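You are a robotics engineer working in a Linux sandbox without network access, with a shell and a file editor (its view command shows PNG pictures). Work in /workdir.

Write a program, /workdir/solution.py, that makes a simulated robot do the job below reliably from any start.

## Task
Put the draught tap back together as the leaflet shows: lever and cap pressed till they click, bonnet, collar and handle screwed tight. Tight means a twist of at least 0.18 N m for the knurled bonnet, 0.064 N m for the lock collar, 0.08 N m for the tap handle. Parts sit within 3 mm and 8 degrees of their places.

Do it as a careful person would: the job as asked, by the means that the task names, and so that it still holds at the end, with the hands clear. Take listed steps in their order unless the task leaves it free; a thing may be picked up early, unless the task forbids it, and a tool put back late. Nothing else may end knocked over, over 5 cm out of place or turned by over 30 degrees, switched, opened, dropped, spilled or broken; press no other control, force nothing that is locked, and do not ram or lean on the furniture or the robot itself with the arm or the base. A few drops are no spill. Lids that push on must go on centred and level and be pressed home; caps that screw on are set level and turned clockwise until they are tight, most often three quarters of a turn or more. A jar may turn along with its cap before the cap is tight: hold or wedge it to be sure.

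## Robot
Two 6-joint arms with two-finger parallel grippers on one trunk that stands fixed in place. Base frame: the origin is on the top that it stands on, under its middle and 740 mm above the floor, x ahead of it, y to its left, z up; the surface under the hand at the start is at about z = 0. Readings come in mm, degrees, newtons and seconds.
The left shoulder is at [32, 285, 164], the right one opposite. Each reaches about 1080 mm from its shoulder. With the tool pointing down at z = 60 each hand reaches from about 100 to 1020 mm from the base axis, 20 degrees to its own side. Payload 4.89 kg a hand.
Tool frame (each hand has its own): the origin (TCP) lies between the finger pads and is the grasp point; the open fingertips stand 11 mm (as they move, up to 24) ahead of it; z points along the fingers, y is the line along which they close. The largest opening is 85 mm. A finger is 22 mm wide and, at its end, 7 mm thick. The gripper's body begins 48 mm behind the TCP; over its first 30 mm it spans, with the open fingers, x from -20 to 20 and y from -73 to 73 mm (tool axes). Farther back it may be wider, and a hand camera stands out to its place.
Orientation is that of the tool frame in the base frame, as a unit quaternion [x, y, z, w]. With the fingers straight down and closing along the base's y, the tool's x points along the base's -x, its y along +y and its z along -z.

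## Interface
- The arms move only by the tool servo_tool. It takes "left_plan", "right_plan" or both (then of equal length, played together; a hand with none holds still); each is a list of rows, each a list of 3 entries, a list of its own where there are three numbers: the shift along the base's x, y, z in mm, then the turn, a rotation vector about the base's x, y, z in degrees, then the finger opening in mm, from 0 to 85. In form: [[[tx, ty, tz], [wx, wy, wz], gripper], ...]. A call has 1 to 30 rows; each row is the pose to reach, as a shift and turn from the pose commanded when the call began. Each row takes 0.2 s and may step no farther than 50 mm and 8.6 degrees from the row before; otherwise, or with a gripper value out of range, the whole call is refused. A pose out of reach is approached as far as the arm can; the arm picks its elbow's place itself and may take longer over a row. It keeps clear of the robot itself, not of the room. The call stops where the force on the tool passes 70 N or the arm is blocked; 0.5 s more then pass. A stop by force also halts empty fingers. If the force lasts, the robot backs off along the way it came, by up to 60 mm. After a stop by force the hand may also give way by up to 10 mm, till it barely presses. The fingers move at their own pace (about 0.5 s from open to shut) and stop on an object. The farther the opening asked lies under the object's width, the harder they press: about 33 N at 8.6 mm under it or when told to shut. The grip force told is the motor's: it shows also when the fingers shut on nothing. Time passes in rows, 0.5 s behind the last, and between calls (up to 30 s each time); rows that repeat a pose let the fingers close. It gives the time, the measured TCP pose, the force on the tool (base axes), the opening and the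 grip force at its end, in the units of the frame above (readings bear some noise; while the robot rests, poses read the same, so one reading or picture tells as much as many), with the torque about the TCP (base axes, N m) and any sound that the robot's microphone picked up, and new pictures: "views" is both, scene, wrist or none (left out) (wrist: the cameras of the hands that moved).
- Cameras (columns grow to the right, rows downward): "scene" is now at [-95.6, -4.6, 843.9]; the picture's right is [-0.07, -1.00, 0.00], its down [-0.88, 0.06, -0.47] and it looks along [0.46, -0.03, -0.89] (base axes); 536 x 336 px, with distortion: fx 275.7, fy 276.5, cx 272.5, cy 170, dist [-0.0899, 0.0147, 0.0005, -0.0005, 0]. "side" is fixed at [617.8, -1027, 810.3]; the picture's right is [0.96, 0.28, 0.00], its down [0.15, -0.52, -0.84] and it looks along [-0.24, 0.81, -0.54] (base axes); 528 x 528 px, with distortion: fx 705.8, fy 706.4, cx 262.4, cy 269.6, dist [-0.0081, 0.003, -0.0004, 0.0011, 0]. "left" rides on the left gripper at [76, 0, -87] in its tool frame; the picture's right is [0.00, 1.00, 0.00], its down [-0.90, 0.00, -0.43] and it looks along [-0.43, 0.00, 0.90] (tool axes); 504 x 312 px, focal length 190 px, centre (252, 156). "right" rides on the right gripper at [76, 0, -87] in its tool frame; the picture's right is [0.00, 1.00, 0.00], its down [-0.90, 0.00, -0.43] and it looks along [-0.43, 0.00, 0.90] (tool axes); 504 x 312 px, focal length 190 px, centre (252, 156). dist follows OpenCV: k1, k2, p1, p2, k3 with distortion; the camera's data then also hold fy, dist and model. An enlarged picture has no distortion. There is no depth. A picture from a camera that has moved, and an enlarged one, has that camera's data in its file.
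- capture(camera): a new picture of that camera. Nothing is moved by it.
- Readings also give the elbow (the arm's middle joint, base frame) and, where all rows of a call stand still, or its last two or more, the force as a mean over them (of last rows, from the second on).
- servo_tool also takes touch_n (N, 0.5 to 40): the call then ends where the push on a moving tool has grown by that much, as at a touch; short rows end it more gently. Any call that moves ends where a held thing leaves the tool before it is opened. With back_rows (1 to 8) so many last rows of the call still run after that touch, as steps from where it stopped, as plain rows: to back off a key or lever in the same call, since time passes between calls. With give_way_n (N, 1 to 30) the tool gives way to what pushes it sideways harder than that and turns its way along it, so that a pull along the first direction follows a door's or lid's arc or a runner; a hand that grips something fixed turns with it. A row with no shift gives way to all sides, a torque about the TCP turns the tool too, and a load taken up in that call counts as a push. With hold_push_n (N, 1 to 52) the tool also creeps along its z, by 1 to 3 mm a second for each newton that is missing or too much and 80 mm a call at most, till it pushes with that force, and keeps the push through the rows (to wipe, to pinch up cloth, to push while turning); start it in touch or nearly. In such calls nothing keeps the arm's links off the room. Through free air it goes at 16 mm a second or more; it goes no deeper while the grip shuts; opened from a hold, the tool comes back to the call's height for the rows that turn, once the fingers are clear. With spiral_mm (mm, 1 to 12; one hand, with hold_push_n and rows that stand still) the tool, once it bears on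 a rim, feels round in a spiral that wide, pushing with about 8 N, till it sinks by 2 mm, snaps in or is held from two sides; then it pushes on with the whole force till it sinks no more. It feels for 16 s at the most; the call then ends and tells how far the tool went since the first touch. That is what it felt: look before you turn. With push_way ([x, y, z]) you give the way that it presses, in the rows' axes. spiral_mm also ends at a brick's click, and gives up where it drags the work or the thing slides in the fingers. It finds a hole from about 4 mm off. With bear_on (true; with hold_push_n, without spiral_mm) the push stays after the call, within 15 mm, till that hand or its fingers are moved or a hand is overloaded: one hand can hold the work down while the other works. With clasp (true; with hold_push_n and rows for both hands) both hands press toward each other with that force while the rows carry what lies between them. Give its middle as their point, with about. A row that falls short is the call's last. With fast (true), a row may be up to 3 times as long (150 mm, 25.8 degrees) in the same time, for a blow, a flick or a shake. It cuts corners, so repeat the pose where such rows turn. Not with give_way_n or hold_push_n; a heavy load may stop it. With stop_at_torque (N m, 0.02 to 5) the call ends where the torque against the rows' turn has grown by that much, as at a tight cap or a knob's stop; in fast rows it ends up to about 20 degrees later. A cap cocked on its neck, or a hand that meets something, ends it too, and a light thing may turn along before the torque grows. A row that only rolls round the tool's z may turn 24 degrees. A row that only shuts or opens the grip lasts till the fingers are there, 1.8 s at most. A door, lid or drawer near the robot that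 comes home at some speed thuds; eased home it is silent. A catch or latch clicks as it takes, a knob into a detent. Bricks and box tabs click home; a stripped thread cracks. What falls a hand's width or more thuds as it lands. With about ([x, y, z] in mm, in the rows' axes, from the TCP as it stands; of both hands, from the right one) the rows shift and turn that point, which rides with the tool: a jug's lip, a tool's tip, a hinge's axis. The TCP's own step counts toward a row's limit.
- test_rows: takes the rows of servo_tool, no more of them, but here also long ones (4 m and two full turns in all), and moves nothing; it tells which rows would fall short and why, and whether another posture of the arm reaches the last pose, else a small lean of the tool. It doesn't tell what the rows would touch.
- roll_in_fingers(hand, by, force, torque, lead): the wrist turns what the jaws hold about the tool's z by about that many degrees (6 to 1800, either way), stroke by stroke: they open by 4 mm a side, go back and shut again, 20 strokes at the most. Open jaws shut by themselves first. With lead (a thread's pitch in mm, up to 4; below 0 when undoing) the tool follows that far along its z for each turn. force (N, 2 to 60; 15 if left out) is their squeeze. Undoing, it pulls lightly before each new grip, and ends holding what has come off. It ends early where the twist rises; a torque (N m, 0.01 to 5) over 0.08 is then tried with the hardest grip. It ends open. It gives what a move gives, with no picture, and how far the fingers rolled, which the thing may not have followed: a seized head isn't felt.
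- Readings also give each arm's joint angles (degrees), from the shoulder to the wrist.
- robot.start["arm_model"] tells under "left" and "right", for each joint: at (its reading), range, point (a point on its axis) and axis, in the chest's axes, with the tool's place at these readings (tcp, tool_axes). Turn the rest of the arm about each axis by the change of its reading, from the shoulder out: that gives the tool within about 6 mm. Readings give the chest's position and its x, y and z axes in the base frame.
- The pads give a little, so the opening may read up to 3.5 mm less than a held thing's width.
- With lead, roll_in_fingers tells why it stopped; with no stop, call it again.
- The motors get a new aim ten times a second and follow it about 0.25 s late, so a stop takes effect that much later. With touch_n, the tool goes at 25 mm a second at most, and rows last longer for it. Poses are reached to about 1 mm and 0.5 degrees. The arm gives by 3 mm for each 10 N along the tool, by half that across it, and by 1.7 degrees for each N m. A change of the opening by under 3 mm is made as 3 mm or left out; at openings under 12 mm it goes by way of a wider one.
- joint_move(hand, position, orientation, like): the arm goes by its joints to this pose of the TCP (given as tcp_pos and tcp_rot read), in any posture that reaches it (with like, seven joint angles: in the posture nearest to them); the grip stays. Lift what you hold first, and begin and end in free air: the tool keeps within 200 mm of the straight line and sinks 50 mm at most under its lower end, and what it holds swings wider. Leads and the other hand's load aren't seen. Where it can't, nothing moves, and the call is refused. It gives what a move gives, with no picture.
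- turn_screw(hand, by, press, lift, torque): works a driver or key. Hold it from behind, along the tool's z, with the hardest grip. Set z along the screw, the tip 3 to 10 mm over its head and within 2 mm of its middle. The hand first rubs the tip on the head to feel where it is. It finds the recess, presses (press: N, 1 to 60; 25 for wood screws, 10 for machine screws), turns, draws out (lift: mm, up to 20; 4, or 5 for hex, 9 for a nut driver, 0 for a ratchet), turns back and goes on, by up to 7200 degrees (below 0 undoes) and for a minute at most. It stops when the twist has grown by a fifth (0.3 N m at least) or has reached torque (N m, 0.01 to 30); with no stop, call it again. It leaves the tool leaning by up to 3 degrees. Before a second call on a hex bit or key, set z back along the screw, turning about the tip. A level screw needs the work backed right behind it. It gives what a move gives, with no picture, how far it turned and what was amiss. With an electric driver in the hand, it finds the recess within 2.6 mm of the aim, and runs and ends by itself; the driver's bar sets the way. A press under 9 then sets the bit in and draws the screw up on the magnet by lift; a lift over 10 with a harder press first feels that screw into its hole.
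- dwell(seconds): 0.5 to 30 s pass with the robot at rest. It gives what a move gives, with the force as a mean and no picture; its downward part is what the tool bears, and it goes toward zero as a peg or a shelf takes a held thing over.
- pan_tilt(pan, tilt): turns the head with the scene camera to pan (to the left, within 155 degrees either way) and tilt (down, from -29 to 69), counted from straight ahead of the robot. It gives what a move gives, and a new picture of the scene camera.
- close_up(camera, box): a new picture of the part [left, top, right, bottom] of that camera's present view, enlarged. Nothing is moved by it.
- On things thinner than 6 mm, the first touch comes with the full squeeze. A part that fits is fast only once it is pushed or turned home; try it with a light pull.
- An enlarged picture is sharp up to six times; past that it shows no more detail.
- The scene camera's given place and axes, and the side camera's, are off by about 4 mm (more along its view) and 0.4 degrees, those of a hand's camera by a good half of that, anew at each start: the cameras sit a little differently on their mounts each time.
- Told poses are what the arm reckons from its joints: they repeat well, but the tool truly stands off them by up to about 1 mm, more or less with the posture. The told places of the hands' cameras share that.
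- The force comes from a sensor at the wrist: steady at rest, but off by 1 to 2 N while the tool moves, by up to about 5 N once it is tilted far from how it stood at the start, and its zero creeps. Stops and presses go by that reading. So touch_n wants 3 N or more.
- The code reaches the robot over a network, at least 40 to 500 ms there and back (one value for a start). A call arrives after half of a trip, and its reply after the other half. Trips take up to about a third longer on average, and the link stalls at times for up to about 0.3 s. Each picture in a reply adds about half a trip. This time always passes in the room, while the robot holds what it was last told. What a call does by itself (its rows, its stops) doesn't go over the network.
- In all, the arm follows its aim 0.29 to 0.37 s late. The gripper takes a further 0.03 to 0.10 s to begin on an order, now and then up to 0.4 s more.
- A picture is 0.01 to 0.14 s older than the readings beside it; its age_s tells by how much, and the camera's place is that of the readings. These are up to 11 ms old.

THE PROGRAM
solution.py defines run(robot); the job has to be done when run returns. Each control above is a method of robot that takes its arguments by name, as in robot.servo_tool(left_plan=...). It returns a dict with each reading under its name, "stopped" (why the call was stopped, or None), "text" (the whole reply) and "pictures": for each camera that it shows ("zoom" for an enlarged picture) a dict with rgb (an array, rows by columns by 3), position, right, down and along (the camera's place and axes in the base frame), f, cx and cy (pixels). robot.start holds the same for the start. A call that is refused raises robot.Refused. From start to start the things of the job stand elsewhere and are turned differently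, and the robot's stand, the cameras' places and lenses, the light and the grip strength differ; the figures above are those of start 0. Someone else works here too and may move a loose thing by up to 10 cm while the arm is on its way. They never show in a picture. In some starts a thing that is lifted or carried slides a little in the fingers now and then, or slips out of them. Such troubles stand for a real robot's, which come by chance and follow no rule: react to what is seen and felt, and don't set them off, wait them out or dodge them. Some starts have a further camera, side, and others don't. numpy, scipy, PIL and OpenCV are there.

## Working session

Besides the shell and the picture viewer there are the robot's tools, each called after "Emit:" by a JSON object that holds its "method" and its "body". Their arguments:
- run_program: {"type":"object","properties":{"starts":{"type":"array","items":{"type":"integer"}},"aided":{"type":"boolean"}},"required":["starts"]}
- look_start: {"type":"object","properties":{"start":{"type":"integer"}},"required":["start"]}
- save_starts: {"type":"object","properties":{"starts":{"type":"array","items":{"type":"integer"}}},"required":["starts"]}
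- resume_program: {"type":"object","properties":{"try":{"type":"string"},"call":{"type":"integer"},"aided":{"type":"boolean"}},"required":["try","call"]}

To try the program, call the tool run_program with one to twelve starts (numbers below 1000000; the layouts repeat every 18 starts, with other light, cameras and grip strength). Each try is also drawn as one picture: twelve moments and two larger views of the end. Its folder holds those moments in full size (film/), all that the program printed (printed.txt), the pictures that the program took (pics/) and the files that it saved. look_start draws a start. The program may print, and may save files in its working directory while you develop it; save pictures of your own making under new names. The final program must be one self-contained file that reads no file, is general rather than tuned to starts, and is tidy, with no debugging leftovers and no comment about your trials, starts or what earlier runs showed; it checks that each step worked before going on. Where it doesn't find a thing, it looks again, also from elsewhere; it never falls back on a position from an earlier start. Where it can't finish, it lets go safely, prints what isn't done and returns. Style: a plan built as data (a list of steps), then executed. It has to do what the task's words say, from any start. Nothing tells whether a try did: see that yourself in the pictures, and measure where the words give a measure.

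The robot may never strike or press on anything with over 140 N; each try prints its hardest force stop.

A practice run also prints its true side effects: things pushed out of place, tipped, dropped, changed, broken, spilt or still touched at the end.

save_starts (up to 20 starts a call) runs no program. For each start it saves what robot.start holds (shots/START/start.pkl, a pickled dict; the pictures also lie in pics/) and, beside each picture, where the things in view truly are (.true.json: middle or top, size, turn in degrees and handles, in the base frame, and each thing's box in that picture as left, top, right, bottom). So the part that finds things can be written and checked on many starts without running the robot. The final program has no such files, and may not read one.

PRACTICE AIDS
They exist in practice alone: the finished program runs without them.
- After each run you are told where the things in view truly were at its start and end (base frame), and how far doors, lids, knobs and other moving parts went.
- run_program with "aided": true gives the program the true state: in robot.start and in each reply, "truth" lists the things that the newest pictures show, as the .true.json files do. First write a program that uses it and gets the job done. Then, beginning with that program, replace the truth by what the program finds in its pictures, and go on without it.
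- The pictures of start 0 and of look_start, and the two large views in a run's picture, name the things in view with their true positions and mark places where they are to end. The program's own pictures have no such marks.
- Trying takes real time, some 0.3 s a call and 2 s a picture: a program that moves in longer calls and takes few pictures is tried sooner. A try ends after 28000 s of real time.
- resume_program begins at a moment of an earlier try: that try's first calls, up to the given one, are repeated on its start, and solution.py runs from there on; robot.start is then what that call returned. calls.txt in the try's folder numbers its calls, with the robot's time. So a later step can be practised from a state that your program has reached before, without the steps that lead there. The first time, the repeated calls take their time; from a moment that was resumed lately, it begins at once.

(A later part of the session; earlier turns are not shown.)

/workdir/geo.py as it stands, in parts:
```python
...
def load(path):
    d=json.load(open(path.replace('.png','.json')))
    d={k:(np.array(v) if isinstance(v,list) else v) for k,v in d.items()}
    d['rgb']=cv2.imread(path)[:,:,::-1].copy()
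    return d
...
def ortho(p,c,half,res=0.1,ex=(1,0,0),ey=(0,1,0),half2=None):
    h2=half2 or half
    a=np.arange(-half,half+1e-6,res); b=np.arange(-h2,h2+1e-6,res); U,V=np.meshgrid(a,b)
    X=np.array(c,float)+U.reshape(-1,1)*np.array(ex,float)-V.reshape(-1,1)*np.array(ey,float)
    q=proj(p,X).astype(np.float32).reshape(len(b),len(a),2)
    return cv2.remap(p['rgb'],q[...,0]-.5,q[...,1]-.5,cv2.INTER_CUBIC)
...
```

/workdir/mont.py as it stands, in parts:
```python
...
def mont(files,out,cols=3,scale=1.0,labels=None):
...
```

```bash
cd /workdir; cat vis0.py; cat shapes.py; cat lib0.py; cat geo.py; cat mont.py; cat dbg.py; cat last.py
```

```text
from scipy.optimize import least_squares
from scipy.ndimage import gaussian_filter1d
UP = np.array([0., 0., 1.])


def unit(v):
    v = np.asarray(v, float)
    return v / np.maximum(np.linalg.norm(v, axis=-1, keepdims=True), 1e-9)


def across(axis):
    """Two unit vectors square to an axis and to each other."""
    a = unit(np.cross(axis, np.eye(3)[np.argmin(np.abs(axis))]))
    return a, np.cross(axis, a)


class View:
    """A picture with its camera; mount is the camera's error (mm and degrees, in its own axes)."""

    def __init__(self, pic, mount=np.zeros(6)):
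        self.pic, self.rgb, self.dist = pic, np.ascontiguousarray(pic['rgb']), pic.get('dist')
        told = np.array([pic['right'], pic['down'], pic['along']], float).T
        self.eye = np.array(pic['position'], float) + told @ mount[:3]
        self.axes = told @ Rot.from_rotvec(mount[3:], degrees=True).as_matrix()
        self.f = np.array([pic['f'], pic.get('fy', pic['f'])], float)
        self.c = np.array([pic['cx'], pic['cy']], float)

    def project(self, points):
        q = (np.asarray(points, float) - self.eye) @ self.axes
        xy = q[..., :2] / np.maximum(q[..., 2:], 1e-3)
        if self.dist is not None:
            r2 = np.minimum((xy ** 2).sum(-1, keepdims=True), 2.5)
            xy = xy * (1 + self.dist[0] * r2 + self.dist[1] * r2 ** 2)
        return self.c + self.f * xy

    def sees(self, points, margin=2):
        uv = self.project(points)
        return ((uv > margin) & (uv < np.array(self.rgb.shape[1::-1]) - margin)).all(-1)

    def sample(self, points):
        uv = (self.project(points) - .5).astype(np.float32)
        return cv2.remap(self.rgb, uv[..., 0], uv[..., 1], cv2.INTER_LINEAR, borderMode=cv2.BORDER_REPLICATE)

    def onto(self, points, origin, normal=UP):
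        """Where the lines of sight through the points meet a plane."""
        d = np.asarray(points, float) - self.eye
        return self.eye + d * (((origin - self.eye) @ normal) / (d @ normal))[..., None]


class Shape:
    """A turned part, given by its closed outline of (radius, height), anticlockwise."""

    def __init__(self, outline, faint=()):
        self.p = np.array(outline, float)
        self.step = np.roll(self.p, -1, 0) - self.p
        self.normal = unit(self.step[:, ::-1] * [1, -1])
        self.sharp = (self.normal * np.roll(self.normal, 1, 0)).sum(1) < .88
        self.sharp[list(faint)] = False
        self.radius, self.low, self.height = self.p[:, 0].max(), self.p[:, 1].min(), self.p[:, 1].max()
        solid = np.zeros((int((self.height - self.low) * 10) + 9, int(self.radius * 10) + 5), np.uint8)
        cv2.fillPoly(solid, [np.round((self.p - [0, self.low - .4]) * 10).astype(np.int32)], 1)
        self.solid = cv2.erode(solid, np.ones((3, 3), np.uint8)) > 0

    def edges(self, base, axis, eye, gap=.6):
        """Points and tangents of the creases and outlines that show from the eye."""
        frame = np.array([*across(axis), axis])
        e = frame @ (eye - base)
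        far, bearing = np.hypot(e[0], e[1]) + 1e-6, np.arctan2(e[1], e[0])
        offset = self.normal[:, 1] * (e[2] - self.p[:, 1]) - self.normal[:, 0] * self.p[:, 0]
        points, tangents = [], []
        for i, (r, z) in enumerate(self.p):
            t = np.linspace(0, 2 * np.pi, int(2 * np.pi * r / gap), endpoint=False)
            front = [self.normal[k, 0] * far * np.cos(t - bearing) + offset[k] > 0 for k in (i - 1, i)]
            t = t[(front[0] != front[1]) | (self.sharp[i] & front[0])]
            points.append(np.c_[r * np.cos(t), r * np.sin(t), z + 0 * t])
            tangents.append(np.c_[-np.sin(t), np.cos(t), 0 * t])
            if r + self.step[i, 0] / 2 > .5 and abs(offset[i]) < abs(self.normal[i, 0]) * far:
                n = max(1, int(np.linalg.norm(self.step[i]) / gap))
                line = self.p[i] + np.outer((np.arange(n) + .5) / n, self.step[i])
                for t in bearing + np.arccos(-offset[i] / (self.normal[i, 0] * far)) * np.array([1, -1]):
                    turn = np.array([[np.cos(t), np.sin(t), 0], [0, 0, 1]])
                    points.append(line @ turn)
                    tangents.append(np.tile(unit(self.step[i]) @ turn, (n, 1)))
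        points, tangents = np.vstack(points), np.vstack(tangents)
        ray = points[:, None] + unit(e - points)[:, None] * np.arange(.5, 45, .7)[:, None]
        col = np.minimum(np.hypot(ray[..., 0], ray[..., 1]) * 10 + .5, self.solid.shape[1] - 1).astype(int)
        row = np.clip((ray[..., 2] - self.low + .45) * 10, 0, self.solid.shape[0] - 1).astype(int)
        shown = ~self.solid[row, col].any(1)
        return base + points[shown] @ frame, tangents[shown] @ frame


class Patch:
    """The edge directions in a picture round a point, on a plane that faces the camera."""

    def __init__(self, view, centre, half, res):
        self.view, self.centre, self.res, self.n = view, np.asarray(centre, float), res, int(half / res)
        self.normal = unit(view.eye - centre)
        self.basis = np.array(across(self.normal))
        ticks = np.arange(-self.n, self.n + 1) * res
        grid = self.centre + np.stack(np.meshgrid(ticks, ticks), -1) @ self.basis
        pixel = np.linalg.norm(view.eye - centre) / view.f[0]
        blur = max(res, .7 * pixel)
        log = cv2.GaussianBlur(np.log(view.sample(grid).astype(np.float32) + 12), (0, 0), blur / res)
        gx, gy = cv2.Sobel(log, -1, 1, 0) * (blur / res / 8), cv2.Sobel(log, -1, 0, 1) * (blur / res / 8)
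        size = np.sqrt((gx * gx + gy * gy).mean(2)) + 1e-6
        weight = view.sees(grid) / (size * (size + .04))
        self.field = ((gy * gy - gx * gx).mean(2) * weight, -2 * (gx * gy).mean(2) * weight)

    def flat(self, points):
        return (self.view.onto(points, self.centre, self.normal) - self.centre) @ self.basis.T / self.res

    def match(self, points, tangents, anchor, reach):
        """Slides model edges over the patch; gives the best score and where the anchor then shows."""
        at = self.flat(points)
        d = self.flat(points + .1 * tangents) - at
        twice, at = 2 * np.arctan2(d[:, 1], d[:, 0]), at - self.flat(anchor)
        m = int(np.abs(at).max()) + 2
        cell, part = np.floor(at).astype(int) + m, at - np.floor(at)
        score = 0
        for field, value in zip(self.field, (np.cos(twice), np.sin(twice))):
            kernel = np.zeros((2 * m + 1, 2 * m + 1), np.float32)
            for dx, dy in np.ndindex(2, 2):
                share = np.abs((1 - dx - part[:, 0]) * (1 - dy - part[:, 1]))
                np.add.at(kernel, (cell[:, 1] + dy, cell[:, 0] + dx), share * value / len(at))
            score = score + cv2.filter2D(field.astype(np.float32), -1, kernel, borderType=cv2.BORDER_CONSTANT)
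        k = min(self.n, int(reach / self.res))
        score = score[self.n - k:self.n + k + 1, self.n - k:self.n + k + 1]
        y, x = np.unravel_index(score.argmax(), score.shape)
        return float(score[y, x]), self.centre + (np.array([x, y]) - k) * self.res @ self.basis


def snap(view, points, tangents, reach):
    """The picture's nearest edge beside each model point: its place, the way across it and its weight."""
    normals = unit(np.cross(tangents, view.eye - points))
    blur = max(.08, .7 * np.linalg.norm(view.eye - points[0]) / view.f[0])
    s = np.arange(-reach - 3 * blur, reach + 3 * blur, .03)
    line = points[:, None] + normals[:, None] * s[:, None]
    log = sum(np.log(view.sample(line + tangents[:, None] * t).astype(np.float32) + 12) for t in (-.25, 0, .25)) / 3
    slope = np.linalg.norm(gaussian_filter1d(log, blur / .03, axis=1, order=1), axis=2) * blur / .03
    strength = slope / (slope + .06) * ((slope >= np.roll(slope, 1, 1)) & (slope > np.roll(slope, -1, 1)))
    best = (strength * np.exp(-(s / reach) ** 2) * (np.abs(s) < reach)).argmax(1)
    each = np.arange(len(points))
    return line[each, best], normals, strength[each, best] * view.sees(points)


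def refine(views, shape, pose, spread, hidden=None, reaches=(.7, .4, .3)):
    """Fits pose(x) -> (base, axis) to the views, x being about 0 +- spread; gives base, axis and a score."""
    x = np.zeros(len(spread))
    for reach in reaches:
        base, axis = pose(x)
        seen = []
        for view in views:
            points, tangents = shape.edges(base, axis, view.eye)
            keep = np.ones(len(points), bool) if hidden is None else ~hidden(view.eye, points)
            seen.append((points[keep], *snap(view, points[keep], tangents[keep], reach)))
        points, found, normals, weight = (np.concatenate(a) for a in zip(*seen))

        def miss(y):
            b, a = pose(y)
            turn = Rot.from_rotvec(np.cross(axis, a))
            return ((b + turn.apply(points - base) - found) * normals).sum(1)

        x = least_squares(lambda y: np.r_[miss(y) * weight / .15, 3 * y / spread], x, loss='soft_l1').x
    return (*pose(x), float((weight * np.exp(-(miss(x) / .2) ** 2)).mean()))


def locate(view, shape, base, reach, heights=(0,), hidden=None):
    """Finds an upright part near base; gives its base and a score."""
    middle = UP * (shape.height + shape.low) / 2
    res = max(.12, reach / 60)
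    patch = Patch(view, base + middle, reach + np.hypot(shape.radius, (shape.height - shape.low) / 2) + 3, res)
    tries = []
    for dz in heights:
        guess = view.onto(base + middle, base + middle + UP * dz) - middle
        points, tangents = shape.edges(guess, UP, view.eye)
        keep = np.ones(len(points), bool) if hidden is None else ~hidden(view.eye, points)
        score, at = patch.match(points[keep], tangents[keep], guess + middle, reach)
        tries.append((score, view.onto(at, guess + middle) - middle))
    guess = max(tries, key=lambda t: t[0])[1]
    spread = [2, 2, 2 if len(heights) > 1 else .05]
    base, _, score = refine([view], shape, lambda x: (guess + x, UP), spread, hidden)
    return base, score
BALL = [(7.5 * np.cos(a), 11.6 + 7.5 * np.sin(a)) for a in np.radians(np.linspace(-54, 41, 7))]
SHAPES = {
    'neck': Shape([(0, -22), (12, -22), (12, -.8), (11.4, 0), (10.05, 0), (9.2, -1.5), (9.2, -20), (0, -20)], faint=[1, 2]),
    'seat': Shape([(4.9, 0), (8.65, 0), (8.65, 9), (7.5, 9), (4.9, 6.2)]),
    'cup': Shape([(4.8, 0), (8.6, 0), (8.6, 8.2), (7.8, 9), (5.7, 9), (4.8, 8.1)]),
    'collar': Shape([(4.7, 0), (9.2, 0), (10, .8), (10, 8.2), (9.2, 9), (5.5, 9), (4.7, 8.2)]),
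    'cap': Shape([(0, 0), (12, 0), (12, 15), (7, 19), (0, 19)]),
    'bonnet': Shape([(12.2, 0), (15, 0), (15, 12), (14, 15), (8.5, 17.7), (5.7, 18), (5.7, 14.5), (12.2, 14.5)]),
    'handle': Shape([(0, 0), (8.5, 0), (8.5, 10), (8.3, 18), (11, 55), (12, 80), (11.6, 87), (5, 87), (5, 94.5), (3.8, 96), (0, 96)]),
    'lever': Shape([(0, 0), (3.3, 0), (4.4, 1.2), *BALL, (4.4, 16.6), (4.4, 30.2), (4.1, 37.6), (3.1, 39), (3.1, 46.5), (2.3, 48), (0, 48)]),
}
import numpy as np, cv2, time
from scipy.spatial.transform import Rotation as Rot
np.set_printoptions(precision=2,suppress=True,linewidth=200)
DOWN=np.diag([-1.,1.,-1.])
def rz(a): return Rot.from_euler('z',a,degrees=True).as_matrix()
def ry(a): return Rot.from_euler('y',a,degrees=True).as_matrix()
def rx(a): return Rot.from_euler('x',a,degrees=True).as_matrix()
def down(yaw=0,pitch=0): return rz(yaw)@DOWN@ry(pitch)
CAM=np.array([76.,0,-87])
class Bot:
    def __init__(s,robot):
        s.r=robot; s.last=dict(robot.start); s.grip={h:float(min(85,robot.start[h+'_width'])) for h in('left','right')}; s.n=0
        s.cmd={h:(s.pos(h),s.rot(h)) for h in('left','right')}
    def call(s,name,**k):
        r=getattr(s.r,name)(**k); s.n+=1
        s.last.update({a:b for a,b in r.items()})
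        return r
    def pos(s,h): return np.array(s.last[h+'_tcp_pos'],float)
    def rot(s,h): return Rot.from_quat(s.last[h+'_tcp_rot']).as_matrix()
    def f(s,h): return np.array(s.last[h+'_ft_force'],float)
    def sync(s,h,k=1.):
        p,R=s.cmd[h]
        s.cmd[h]=(p+k*(s.pos(h)-p),Rot.from_rotvec(k*Rot.from_matrix(s.rot(h)@R.T).as_rotvec()).as_matrix()@R)
    def rows(s,h,rows,**k):
        r=s.call('servo_tool',**{h+'_plan':rows},**k)
        p,R=s.cmd[h]; s.cmd[h]=(p+rows[-1][0],Rot.from_rotvec(rows[-1][1],degrees=True).as_matrix()@R)
        if r['stopped'] or 'hold_push_n' in k or 'give_way_n' in k or np.linalg.norm(s.cmd[h][0]-s.pos(h))>3: s.sync(h)
        elif np.linalg.norm(rows[-1][0])>2: s.sync(h,.3)
        return r
    def move(s,h,p=None,R=None,g=None,step=45,hold=1,**k):
        if g is not None: s.grip[h]=g
        while True:
            d=np.zeros(3) if p is None else np.array(p,float)-s.cmd[h][0]
            w=np.zeros(3) if R is None else Rot.from_matrix(R@s.cmd[h][1].T).as_rotvec(degrees=True)
            n=max(1,int(np.ceil(max(np.linalg.norm(d)/step,np.linalg.norm(w)/8))))
            m=min(n,30-hold)
            rows=[[(d*i/n).tolist(),(w*i/n).tolist(),s.grip[h]] for i in range(1,m+1)]
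            r=s.rows(h,rows+[rows[-1]]*hold,**k)
            if m==n or r['stopped']: return r
    def shift(s,h,d,n=1,w=(0,0,0),g=None,hold=0,**k):
        if g is not None: s.grip[h]=g
        d=np.array(d,float);w=np.array(w,float)
        rows=[[(d*i/n).tolist(),(w*i/n).tolist(),s.grip[h]] for i in range(1,n+1)]
        return s.rows(h,rows+[rows[-1]]*hold,**k)
    def zoom(s,h,X,half):
        R=s.rot(h); c=s.pos(h)+R@CAM
        A=R@np.array([[0,1,0],[-.9026,0,-.4305],[-.4305,0,.9026]]).T
        q=(np.array(X)-c)@A; u=252+190*q[0]/q[2]; v=156+190*q[1]/q[2]
        hv=max(26,190*half/q[2]); hu=hv*504/312
        u=np.clip(u,hu,504-hu); v=np.clip(v,hv,312-hv)
        return s.call('close_up',camera=h,box=[int(round(x)) for x in(u-hu,v-hv,u+hu,v+hv)])['pictures']['zoom']
    def show(s,h,tag=''):
        l=s.last
        print(f"[{s.n}] {tag} t={l['clock']} p={s.pos(h)} F={s.f(h)} T={l[h+'_ft_torque']} w={l[h+'_width']} gf={l[h+'_finger_force']} {[x for x in l['text'].split(chr(10)) if not x.startswith(('left_','right_','chest','head','clock','right joints','left joints'))]}")

M=np.array([-1.35,0.36,-6.9,-0.04,0.7,-0.09])
N=np.array([324.95,-30.48,118.5])
import numpy as np, json, cv2
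def load(path):
    d=json.load(open(path.replace('.png','.json')))
    d={k:(np.array(v) if isinstance(v,list) else v) for k,v in d.items()}
    d['rgb']=cv2.imread(path)[:,:,::-1].copy()
    return d
def axes(p): return np.array([p['right'],p['down'],p['along']]).T
def ray(p,u,v):
    if p.get('dist') is not None:
        K=np.array([[p['f'],0,p['cx']],[0,p.get('fy',p['f']),p['cy']],[0,0,1]])
        x,y=cv2.undistortPoints(np.array([[[u,v]]],float),K,np.array(p['dist'],float))[0,0]
    else: x,y=(u-p['cx'])/p['f'],(v-p['cy'])/p['f']
    d=axes(p)@np.array([x,y,1.]); return d/np.linalg.norm(d)
def onz(p,u,v,z):
    d=ray(p,u,v); return p['position']+d*(z-p['position'][2])/d[2]
def tri(obs):
    A=np.zeros((3,3));b=np.zeros(3)
    for p,u,v in obs:
        d=ray(p,u,v);M=np.eye(3)-np.outer(d,d);A+=M;b+=M@p['position']
    X=np.linalg.solve(A,b)
    return X,[np.linalg.norm(np.cross(X-p['position'],ray(p,u,v))) for p,u,v in obs]
def proj(p,X):
    X=np.atleast_2d(X); c=(X-p['position'])@axes(p); x=c[:,0]/c[:,2]; y=c[:,1]/c[:,2]
    if p.get('dist') is not None:
        k1,k2,p1,p2,k3=p['dist']; r2=x*x+y*y; s=1+k1*r2+k2*r2*r2+k3*r2**3
        x,y=x*s+2*p1*x*y+p2*(r2+2*x*x),y*s+p1*(r2+2*y*y)+2*p2*x*y
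    return np.stack([p['cx']+p['f']*x,p['cy']+p.get('fy',p['f'])*y],1)
def ortho(p,c,half,res=0.1,ex=(1,0,0),ey=(0,1,0),half2=None):
    h2=half2 or half
    a=np.arange(-half,half+1e-6,res); b=np.arange(-h2,h2+1e-6,res); U,V=np.meshgrid(a,b)
    X=np.array(c,float)+U.reshape(-1,1)*np.array(ex,float)-V.reshape(-1,1)*np.array(ey,float)
    q=proj(p,X).astype(np.float32).reshape(len(b),len(a),2)
    return cv2.remap(p['rgb'],q[...,0]-.5,q[...,1]-.5,cv2.INTER_CUBIC)
def grid(im,res,step=1.0,gain=1.0):
    im=np.clip(255*(im/255.)**(1/gain),0,255).astype(np.uint8)[:,:,::-1].copy(); h,w=im.shape[:2]
    for k in range(-100,101):
        x=int(round((w-1)/2+k*step/res)); y=int(round((h-1)/2+k*step/res)); L=10 if k%5==0 else 4
        cv2.line(im,(x,h//2-L),(x,h//2+L),(0,255,255),1); cv2.line(im,(w//2-L,y),(w//2+L,y),(0,255,255),1)
    return im
import sys, cv2, numpy as np
def mont(files,out,cols=3,scale=1.0,labels=None):
    ims=[cv2.imread(f) if isinstance(f,str) else f for f in files]
    ims=[cv2.resize(i,None,fx=scale,fy=scale,interpolation=cv2.INTER_CUBIC if scale>1 else cv2.INTER_AREA) if scale!=1 else i.copy() for i in ims]
    h=max(i.shape[0] for i in ims); w=max(i.shape[1] for i in ims)
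    rows=(len(ims)+cols-1)//cols
    M=np.zeros((rows*h,cols*w,3),np.uint8)
    for k,i in enumerate(ims):
        r,c=divmod(k,cols); M[r*h:r*h+i.shape[0],c*w:c*w+i.shape[1]]=i
        l=labels[k] if labels else (files[k].split('/')[-1] if isinstance(files[k],str) else str(k))
        cv2.putText(M,str(l),(c*w+3,r*h+14),0,0.45,(0,255,255),1)
    cv2.imwrite(out,M)
if __name__=='__main__':
    mont(sys.argv[4:],sys.argv[1],int(sys.argv[2]),float(sys.argv[3]))
def overlay(v,shape,base,axis=UP,size=320,hidden=None,gamma=.6):
    P,T=shape.edges(base,axis,v.eye,gap=1.0)
    if hidden is not None: P=P[~hidden(v.eye,P)]
    uv=v.project(P); lo,hi=uv.min(0),uv.max(0); c=(lo+hi)/2; half=(hi-lo).max()*.62; k=size/2/half
    A=np.array([[k,0,size/2-k*(c[0]-.5)],[0,k,size/2-k*(c[1]-.5)]])
    im=cv2.warpAffine((255*(v.rgb[:,:,::-1]/255.)**gamma).astype(np.uint8),A,(size,size),flags=cv2.INTER_CUBIC)
    for q in (uv-c)*k+size/2: cv2.circle(im,(int(q[0]*8),int(q[1]*8)),8,(0,0,255) ,-1,cv2.LINE_AA,3)
    return im
import sys,glob,cv2,numpy as np
from mont import mont
d=sorted(glob.glob('runs/*'))[-1]
f=sorted(glob.glob(d+'/pics/*zoom.png'))
sel=eval(sys.argv[3]) if len(sys.argv)>3 else range(len(f))
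f=[f[i] for i in sel]
ims=[(255*(cv2.imread(x)/255.)**.7).astype(np.uint8) for x in f]
g=sorted(glob.glob(d+'/?_*.png')); ims+=[cv2.imread(x) for x in g]
ims=[cv2.resize(i,None,fx=312/i.shape[0],fy=312/i.shape[0],interpolation=cv2.INTER_AREA) for i in ims]
ims=[i[:,max(0,i.shape[1]//2-156):i.shape[1]//2+156] for i in ims]
mont(ims,'v/a.png',int(sys.argv[1]),float(sys.argv[2]),[x.split('/')[-1][:8] for x in f+g])
```

```bash
cd /workdir; python mont.py v/a.png 3 1.0 runs/020_start0/pics/{008,011,013,016,017,019}_zoom.png; cat runs/020_start0/printed.txt | head -20 | cut -c1-300; cat main.py
```

```text
{'stopped': None, 'every row is in reach': '', 'truth': [{'name': 'ball seat', 'centre': [161.0, 24.0, 5.0], 'size': [17.0, 17.0, 9.0], 'yaw': -77.0, 'tilt': 0, 'foot_top_z': [0.0, 9.0]}, {'name': 'bearing cup', 'centre': [277.0, -256.0, 5.0], 'size': [17.0, 17.0, 9.0], 'yaw': -169.0, 'tilt': 0, 'fo
every row is in reach
--
{'stopped': None, 'left hand would fall short': "row 1, 2, 3 (row 1: the arm would meet the robot's body; short by 36.0 mm and 0.0 degrees; no clear posture reaches the last pose from here; it does with the tool turned by [28.0, 10.0, 0.0] degrees about the base axes)", 'truth': [{'name': 'ball seat
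left hand would fall short: row 1, 2, 3 (row 1: the arm would meet the robot's body; short by 36.0 mm and 0.0 degrees; no clear posture reaches the last pose from here; it does with the tool turned by [28.0, 10.0, 0.0] degrees about the base axes)
--
{'stopped': None, 'every row is in reach': '', 'truth': [{'name': 'ball seat', 'centre': [161.0, 24.0, 5.0], 'size': [17.0, 17.0, 9.0], 'yaw': -77.0, 'tilt': 0, 'foot_top_z': [0.0, 9.0]}, {'name': 'bearing cup', 'centre': [277.0, -256.0, 5.0], 'size': [17.0, 17.0, 9.0], 'yaw': -169.0, 'tilt': 0, 'fo
every row is in reach
--
[ 329.9 -330.1  200.3] [-0.129, 0.93, -0.339, 0.049]
[ 329.8 -329.9  200. ] [0.749, -0.568, 0.273, 0.206]
[ 329.9 -329.9  199.9] [0.75, -0.566, 0.271, 0.207]
def run(robot):
    b=Bot(robot); h='right'
    def tr(h,rows):
        r=robot.test_rows(**{h+'_plan':rows}); print({k:v for k,v in r.items() if k!='text'}); print(r['text'][:900]); print('--')
    p=b.pos('left')
    tr('left',[[[-100,0,0],[0,0,0],85]])
    tr('left',[[(np.array([20,20,200])-p).tolist(),[0,0,0],85],[(np.array([214,414,30])-p).tolist(),[0,0,0],85],[(np.array([214,414,30])-p).tolist(),[0,0,200],85]])
    tr('left',[[(np.array([160,120,300])-p).tolist(),[0,0,0],85],[(np.array([-30,160,200])-p).tolist(),[0,0,0],85],[(np.array([-30,160,30])-p).tolist(),[0,0,0],85]])
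    b.move('left',[450,420,400])
    b.move(h,[300,-330,300],down(16),g=20)
    S=View(robot.start['pictures']['side'])
    def shot():
        u=S.project(b.pos(h)+[0,0,75]); b.call('close_up',camera='side',box=[int(x) for x in(u[0]-110,u[1]-110,u[0]+110,u[1]+110)]); print(b.pos(h),b.last['right_tcp_rot'])
    b.move(h,[330,-330,200],rz(16)@rx(-40)@DOWN); shot()
    b.move(h,R=rz(16)@rx(-40)@rz(90)@DOWN); shot()
    b.move(h,g=42,hold=3); shot()
    b.move(h,[450,-420,400],down(0))
    b.call('close_up',camera='side',box=[0,130,200,330]); b.call('close_up',camera='side',box=[270,150,528,420])
    b.call('pan_tilt',pan=0,tilt=69); b.call('close_up',camera='scene',box=[200,200,340,300])
```

View /workdir/v/a.png

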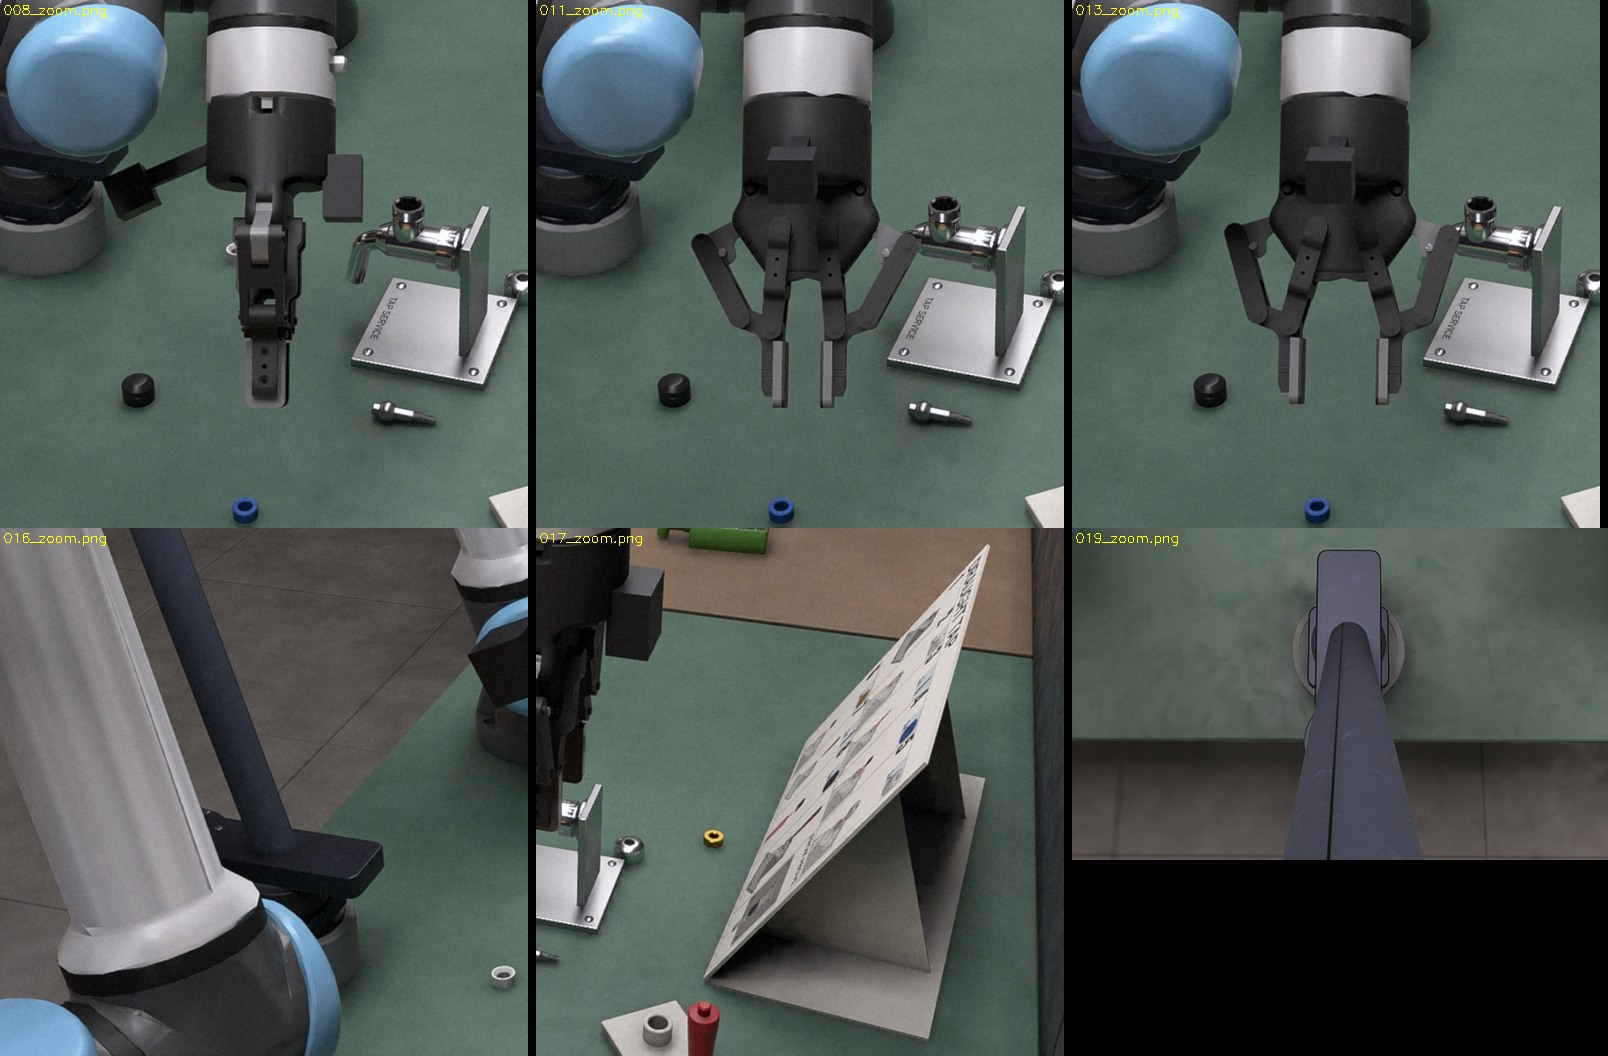

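```bash
cd /workdir; cat > t3.py <<'E'
from geo import *; from mont import mont
from scipy.spatial.transform import Rotation as Rot
ims=[]
for n,p,q,ax in (('008',[329.9,-330.1,200.3],[-0.129, 0.93, -0.339, 0.049],0),('011',[329.8,-329.9,200.],[0.749, -0.568, 0.273, 0.206],1),('013',[329.9,-329.9,199.9],[0.75, -0.566, 0.271, 0.207],1)):
    P=load(f'runs/020_start0/pics/{n}_zoom.png'); R=Rot.from_quat(q).as_matrix()
    im=ortho(P,np.array(p)-R[:,2]*80,110,res=.4,ex=R[:,ax],ey=-R[:,2],half2=120)
    im=np.clip(255*(im/255.)**.6,0,255).astype(np.uint8)[:,:,::-1].copy()
    h,w=im.shape[:2]
    for k in range(-100,101,20):
        x=int((w-1)/2+k/.4); cv2.line(im,(x,0),(x,h),(0,200,200),1); cv2.putText(im,str(k),(x+2,h-4),0,.35,(0,255,255),1)
    for z in range(-200,41,20):
        y=int((h-1)/2+(z+80)/.4); cv2.line(im,(0,y),(w,y),(0,200,200),1); cv2.putText(im,str(z),(2,y-2),0,.35,(0,255,255),1)
    ims.append(im)
mont(ims,'v/a.png',3,1)
E
python t3.py; python - <<'E'
import pickle,json
s=pickle.load(open('/workdir/shots/0/start.pkl','rb'))
print(s.keys()); print(json.dumps(s['arm_model'])[:3000]); print(s['text'][:1500])
E
```

```text
dict_keys(['stopped', 'text', 'clock', 'left_tcp_pos', 'left_tcp_rot', 'left_ft_force', 'left_ft_torque', 'left_width', 'left_finger_force', 'left_joint angles', 'left_elbow', 'right_tcp_pos', 'right_tcp_rot', 'right_ft_force', 'right_ft_torque', 'right_width', 'right_finger_force', 'right_joint angles', 'right_elbow', 'chest position', 'chest axes', 'head pan, tilt', 'pictures', 'arm_model'])
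{"left": {"at": [11.76, 2.61, 0.0, 79.25, 81.95, 89.99, 11.73], "range": [[-170.0, 170.0], [-95.0, 112.0], [0.0, 0.0], [2.0, 164.0], [-66.0, 273.0], [-170.0, 170.0], [-175.0, 175.0]], "point": [[60.0, 420.0, 0.0], [31.9, 284.9, 0.0], [31.9, 284.9, 0.0], [77.5, 409.2, 424.6], [457.4, 330.1, 480.1], [431.5, 205.8, 480.1], [529.6, 185.3, 380.3]], "axis": [[0.0, 0.0, -1.0], [0.2039, 0.979, 0.0], [0.0, 0.0, 0.0], [0.2039, 0.979, 0.0], [-0.2039, -0.979, 0.0], [0.979, -0.2039, 0.0016], [-0.0015, 0.0005, 1.0]], "slides": [false, false, false, false, false, false, false], "tcp": [529.8, 185.3, 238.2], "tool_axes": [[-1.0, 0.0006, -0.0015], [0.0006, 1.0, -0.0005], [0.0015, -0.0005, -1.0]]}, "right": {"at": [5.47, -3.72, 0.0, 86.1, 82.32, 89.98, 5.5], "range": [[-170.0, 170.0], [-95.0, 112.0], [0.0, 0.0], [2.0, 164.0], [-66.0, 273.0], [-170.0, 170.0], [-175.0, 175.0]], "point": [[60.0, -420.0, 0.0], [46.9, -282.6, 0.0], [46.9, -282.6, 0.0], [31.9, -415.7, 424.1], [418.6, -378.6, 476.1], [406.5, -252.2, 476.1], [506.0, -242.7, 376.0]], "axis": [[0.0, 0.0, 1.0], [-0.0953, 0.9955, 0.0], [0.0, 0.0, 0.0], [-0.0953, 0.9955, 0.0], [0.0953, -0.9955, 0.0], [-0.9955, -0.0953, 0.0011], [-0.0011, 0.0003, -1.0]], "slides": [false, false, false, false, false, false, false], "tcp": [505.8, -242.6, 234.0], "tool_axes": [[-1.0, 0.0005, 0.0011], [0.0005, 1.0, 0.0003], [-0.0011, 0.0003, -1.0]]}}
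clock: 0.0
left_tcp_pos: [529.7, 185.5, 402.1]
left_tcp_rot: [0.0, 1.0, 0.0, 0.001]
left_ft_force: [0.0, 0.0, 0.0]
left_ft_torque: [0.0, 0.0, 0.0]
left_width: 85.1
left_finger_force: 0.0
left_joint angles: [11.8, 2.6, 0.0, 79.3, 82.0, 90.0, 11.7]
left_elbow: [77.1, 409.0, 589.1]
right_tcp_pos: [505.9, -242.6, 397.9]
right_tcp_rot: [0.0, 1.0, 0.0, -0.001]
right_ft_force: [0.0, 0.0, 0.0]
right_ft_torque: [0.0, 0.0, 0.0]
right_width: 85.1
right_finger_force: 0.0
right_joint angles: [5.5, -3.7, 0.0, 86.1, 82.3, 90.0, 5.5]
right_elbow: [31.9, -416.0, 588.0]
chest position: [0.0, 0.1, 163.9]
chest axes: [[1.0, 0.0, 0.0], [0.0, 1.0, 0.0], [0.0, 0.0, 1.0]]
head pan, tilt: [-4.1, 62.3]
```

View /workdir/v/a.png

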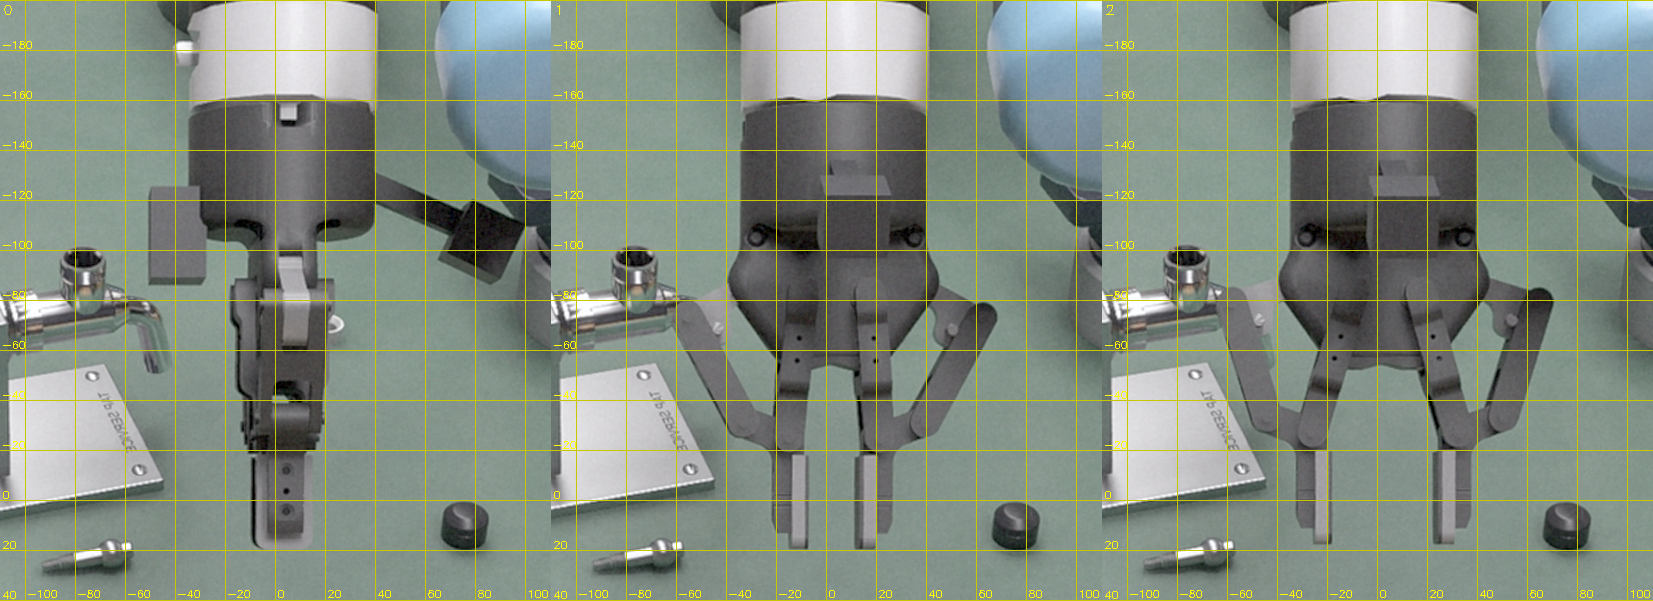

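```bash
cd /workdir; cat h.py
python - <<'E'
import json,glob
sz={}
for s in range(18):
    for f in glob.glob(f'/workdir/shots/{s}/pics/*.true.json'):
        d=json.load(open(f))
        for t in (d if isinstance(d,list) else d.get('things',d)):
            sz.setdefault(t['name'],set()).add(tuple(t['size']))
print(sz)
print(open('/workdir/shots/0/pics/000_scene.true.json').read()[:1500])
E
cat > solution.py <<'E'
import numpy as np, json
def run(robot):
    s=robot.start; plan={}
    for h,sg in(('left',1),('right',-1)):
        d=np.array([450,400*sg,400])-s[h+'_tcp_pos']
        plan[h+'_plan']=[[(d*min(i,8)/8).tolist(),[0,0,0],85] for i in range(1,10)]
    r=robot.servo_tool(**plan); T={}
    def note(r):
        for t in r.get('truth',[]): T[t['name']]=t
    note(s)
    note(robot.pan_tilt(pan=0,tilt=69))
    for box in([100,60,280,172],[256,60,436,172],[100,158,280,270],[256,158,436,270]): note(robot.close_up(camera='scene',box=box))
    json.dump(T,open('truth.json','w'))
E
```

```text
def yaws(r): return ' '.join(f"{t['name'].split()[-1]}:{t['yaw']:.0f}/z{t['centre'][2]:.0f}/t{t['tilt']}" for t in r.get('truth',[]) if t['centre'][2]>100 and 'leaf' not in t['name'] and 'cup' not in t['name'])
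def tips(w): return np.interp(w,[0,17,24,30,40,85],[24,24,23.6,23.2,22.3,10.6])
def pick(b,h,name,xy,z0,tipz,w,yaw,wo=None):
    S=SHAPES[name]; wo=wo or w+12
    b.move(h,[*b.pos(h)[:2],max(b.pos(h)[2],220)]); b.move(h,[*xy,max(b.pos(h)[2],220)],down(yaw),g=50); b.move(h,[*xy,z0+S.height+50])
    v=View(b.zoom(h,[*xy,z0+S.height*.6],max(20,S.height*.4)),M); c,s=locate(v,S,np.array([*xy,z0]),5); print(name,c,s)
    cv2.imwrite(f'o_{name}.png',overlay(v,S,c))
    b.move(h,[c[0],c[1],z0+S.height+28],g=wo,hold=3); b.move(h,[c[0],c[1],z0+tipz+tips(w)],step=5,touch_n=5); b.show(h,'down')
    b.shift(h,[0,0,0],g=max(0,w-9)); b.show(h,'grip'); off=c-b.pos(h)
    return off
def inhand(b,h,name,off):
    S=SHAPES[name]; p=b.pos(h); v=View(b.zoom(h,p+off+UP*S.height*.6,max(20,S.height*.4)),M); c,s=locate(v,S,p+off,3,np.arange(-2,2.1,1)); print('in hand',c-p,'expected',off,s)
    cv2.imwrite(f'h_{name}.png',overlay(v,S,c))
def strokes(b,h,w,n,per=40,count=8):
    for k in range(n):
        for i in range(count):
            r=b.shift(h,[0,0,-1.5*per/360],n=max(1,per//20+1),w=[0,0,-per],hold=1,views='wrist' if i%2 or per<20 else 'none'); d=b.call('dwell',seconds=.6)
            if i%2 or per<20: print(k,(i+1)*per,r[h+'_ft_torque'][2],d[h+'_ft_torque'][2],d[h+'_ft_force'],b.pos(h)[2],d[h+'_width'],yaws(r),[l for l in r['text'].split('\n') if 'heard' in l])
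        if k==n-1: break
        b.shift(h,[0,0,0],g=w+8); b.shift(h,[0,0,0],w=[0,0,per*count],n=15); b.shift(h,[0,0,0],g=w-9)
{'ball seat': {(17.0, 17.0, 9.0)}, 'bearing cup': {(17.0, 17.0, 9.0)}, 'ball lever': {(15.0, 15.0, 48.0)}, 'knurled bonnet': {(30.0, 30.0, 18.0)}, 'lock collar': {(20.0, 20.0, 9.0)}, 'tap handle': {(24.0, 24.0, 96.0)}, 'handle cap': {(24.0, 24.0, 19.0)}, 'tap leaflet': {(420.0, 193.0, 265.0)}, 'drying board': {(140.0, 70.0, 27.0)}}
{"time_s": 0.0, "things": [{"name": "ball seat", "centre": [161.0, 24.0, 5.0], "size": [17.0, 17.0, 9.0], "yaw": -77.0, "tilt": 0, "foot_top_z": [0.0, 9.0]}, {"name": "bearing cup", "centre": [277.0, -256.0, 5.0], "size": [17.0, 17.0, 9.0], "yaw": -169.0, "tilt": 0, "foot_top_z": [0.0, 9.0]}, {"name": "ball lever", "centre": [352.0, -132.0, 6.0], "size": [15.0, 15.0, 48.0], "yaw": -60.0, "tilt": 97, "foot_top_z": [-6.0, 18.0], "box": [298, 161, 304, 173]}, {"name": "knurled bonnet", "centre": [400.0, 40.0, 9.0], "size": [30.0, 30.0, 18.0], "yaw": -94.0, "tilt": 0, "foot_top_z": [0.0, 18.0], "box": [246, 153, 254, 162]}, {"name": "lock collar", "centre": [475.0, 87.0, 5.0], "size": [20.0, 20.0, 9.0], "yaw": -102.0, "tilt": 0, "foot_top_z": [0.0, 9.0]}, {"name": "tap handle", "centre": [525.0, -263.0, 58.0], "size": [24.0, 24.0, 96.0], "yaw": -52.0, "tilt": 0, "foot_top_z": [10.0, 106.0], "box": [327, 106, 337, 125]}, {"name": "handle cap", "centre": [157.0, -164.0, 10.0], "size": [24.0, 24.0, 19.0], "yaw": -43.0, "tilt": 0, "foot_top_z": [0.0, 19.0], "box": [313, 216, 321, 224]}, {"name": "tap leaflet", "centre": [618.0, 79.0, 133.0], "size": [420.0, 193.0, 265.0], "yaw": -95.0, "tilt": 0, "foot_top_z": [0.0, 265.0], "box": [167, 43, 297, 132]}, {"name": "drying board", "centre": [503.0, -235.0, 14.0], "size": [140.0, 70.0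, 27.0], "yaw": -52.0, "tilt": 0, "foot_top_z": [0.0, 27.0], "box": [304, 113, 342, 146]}]}
```

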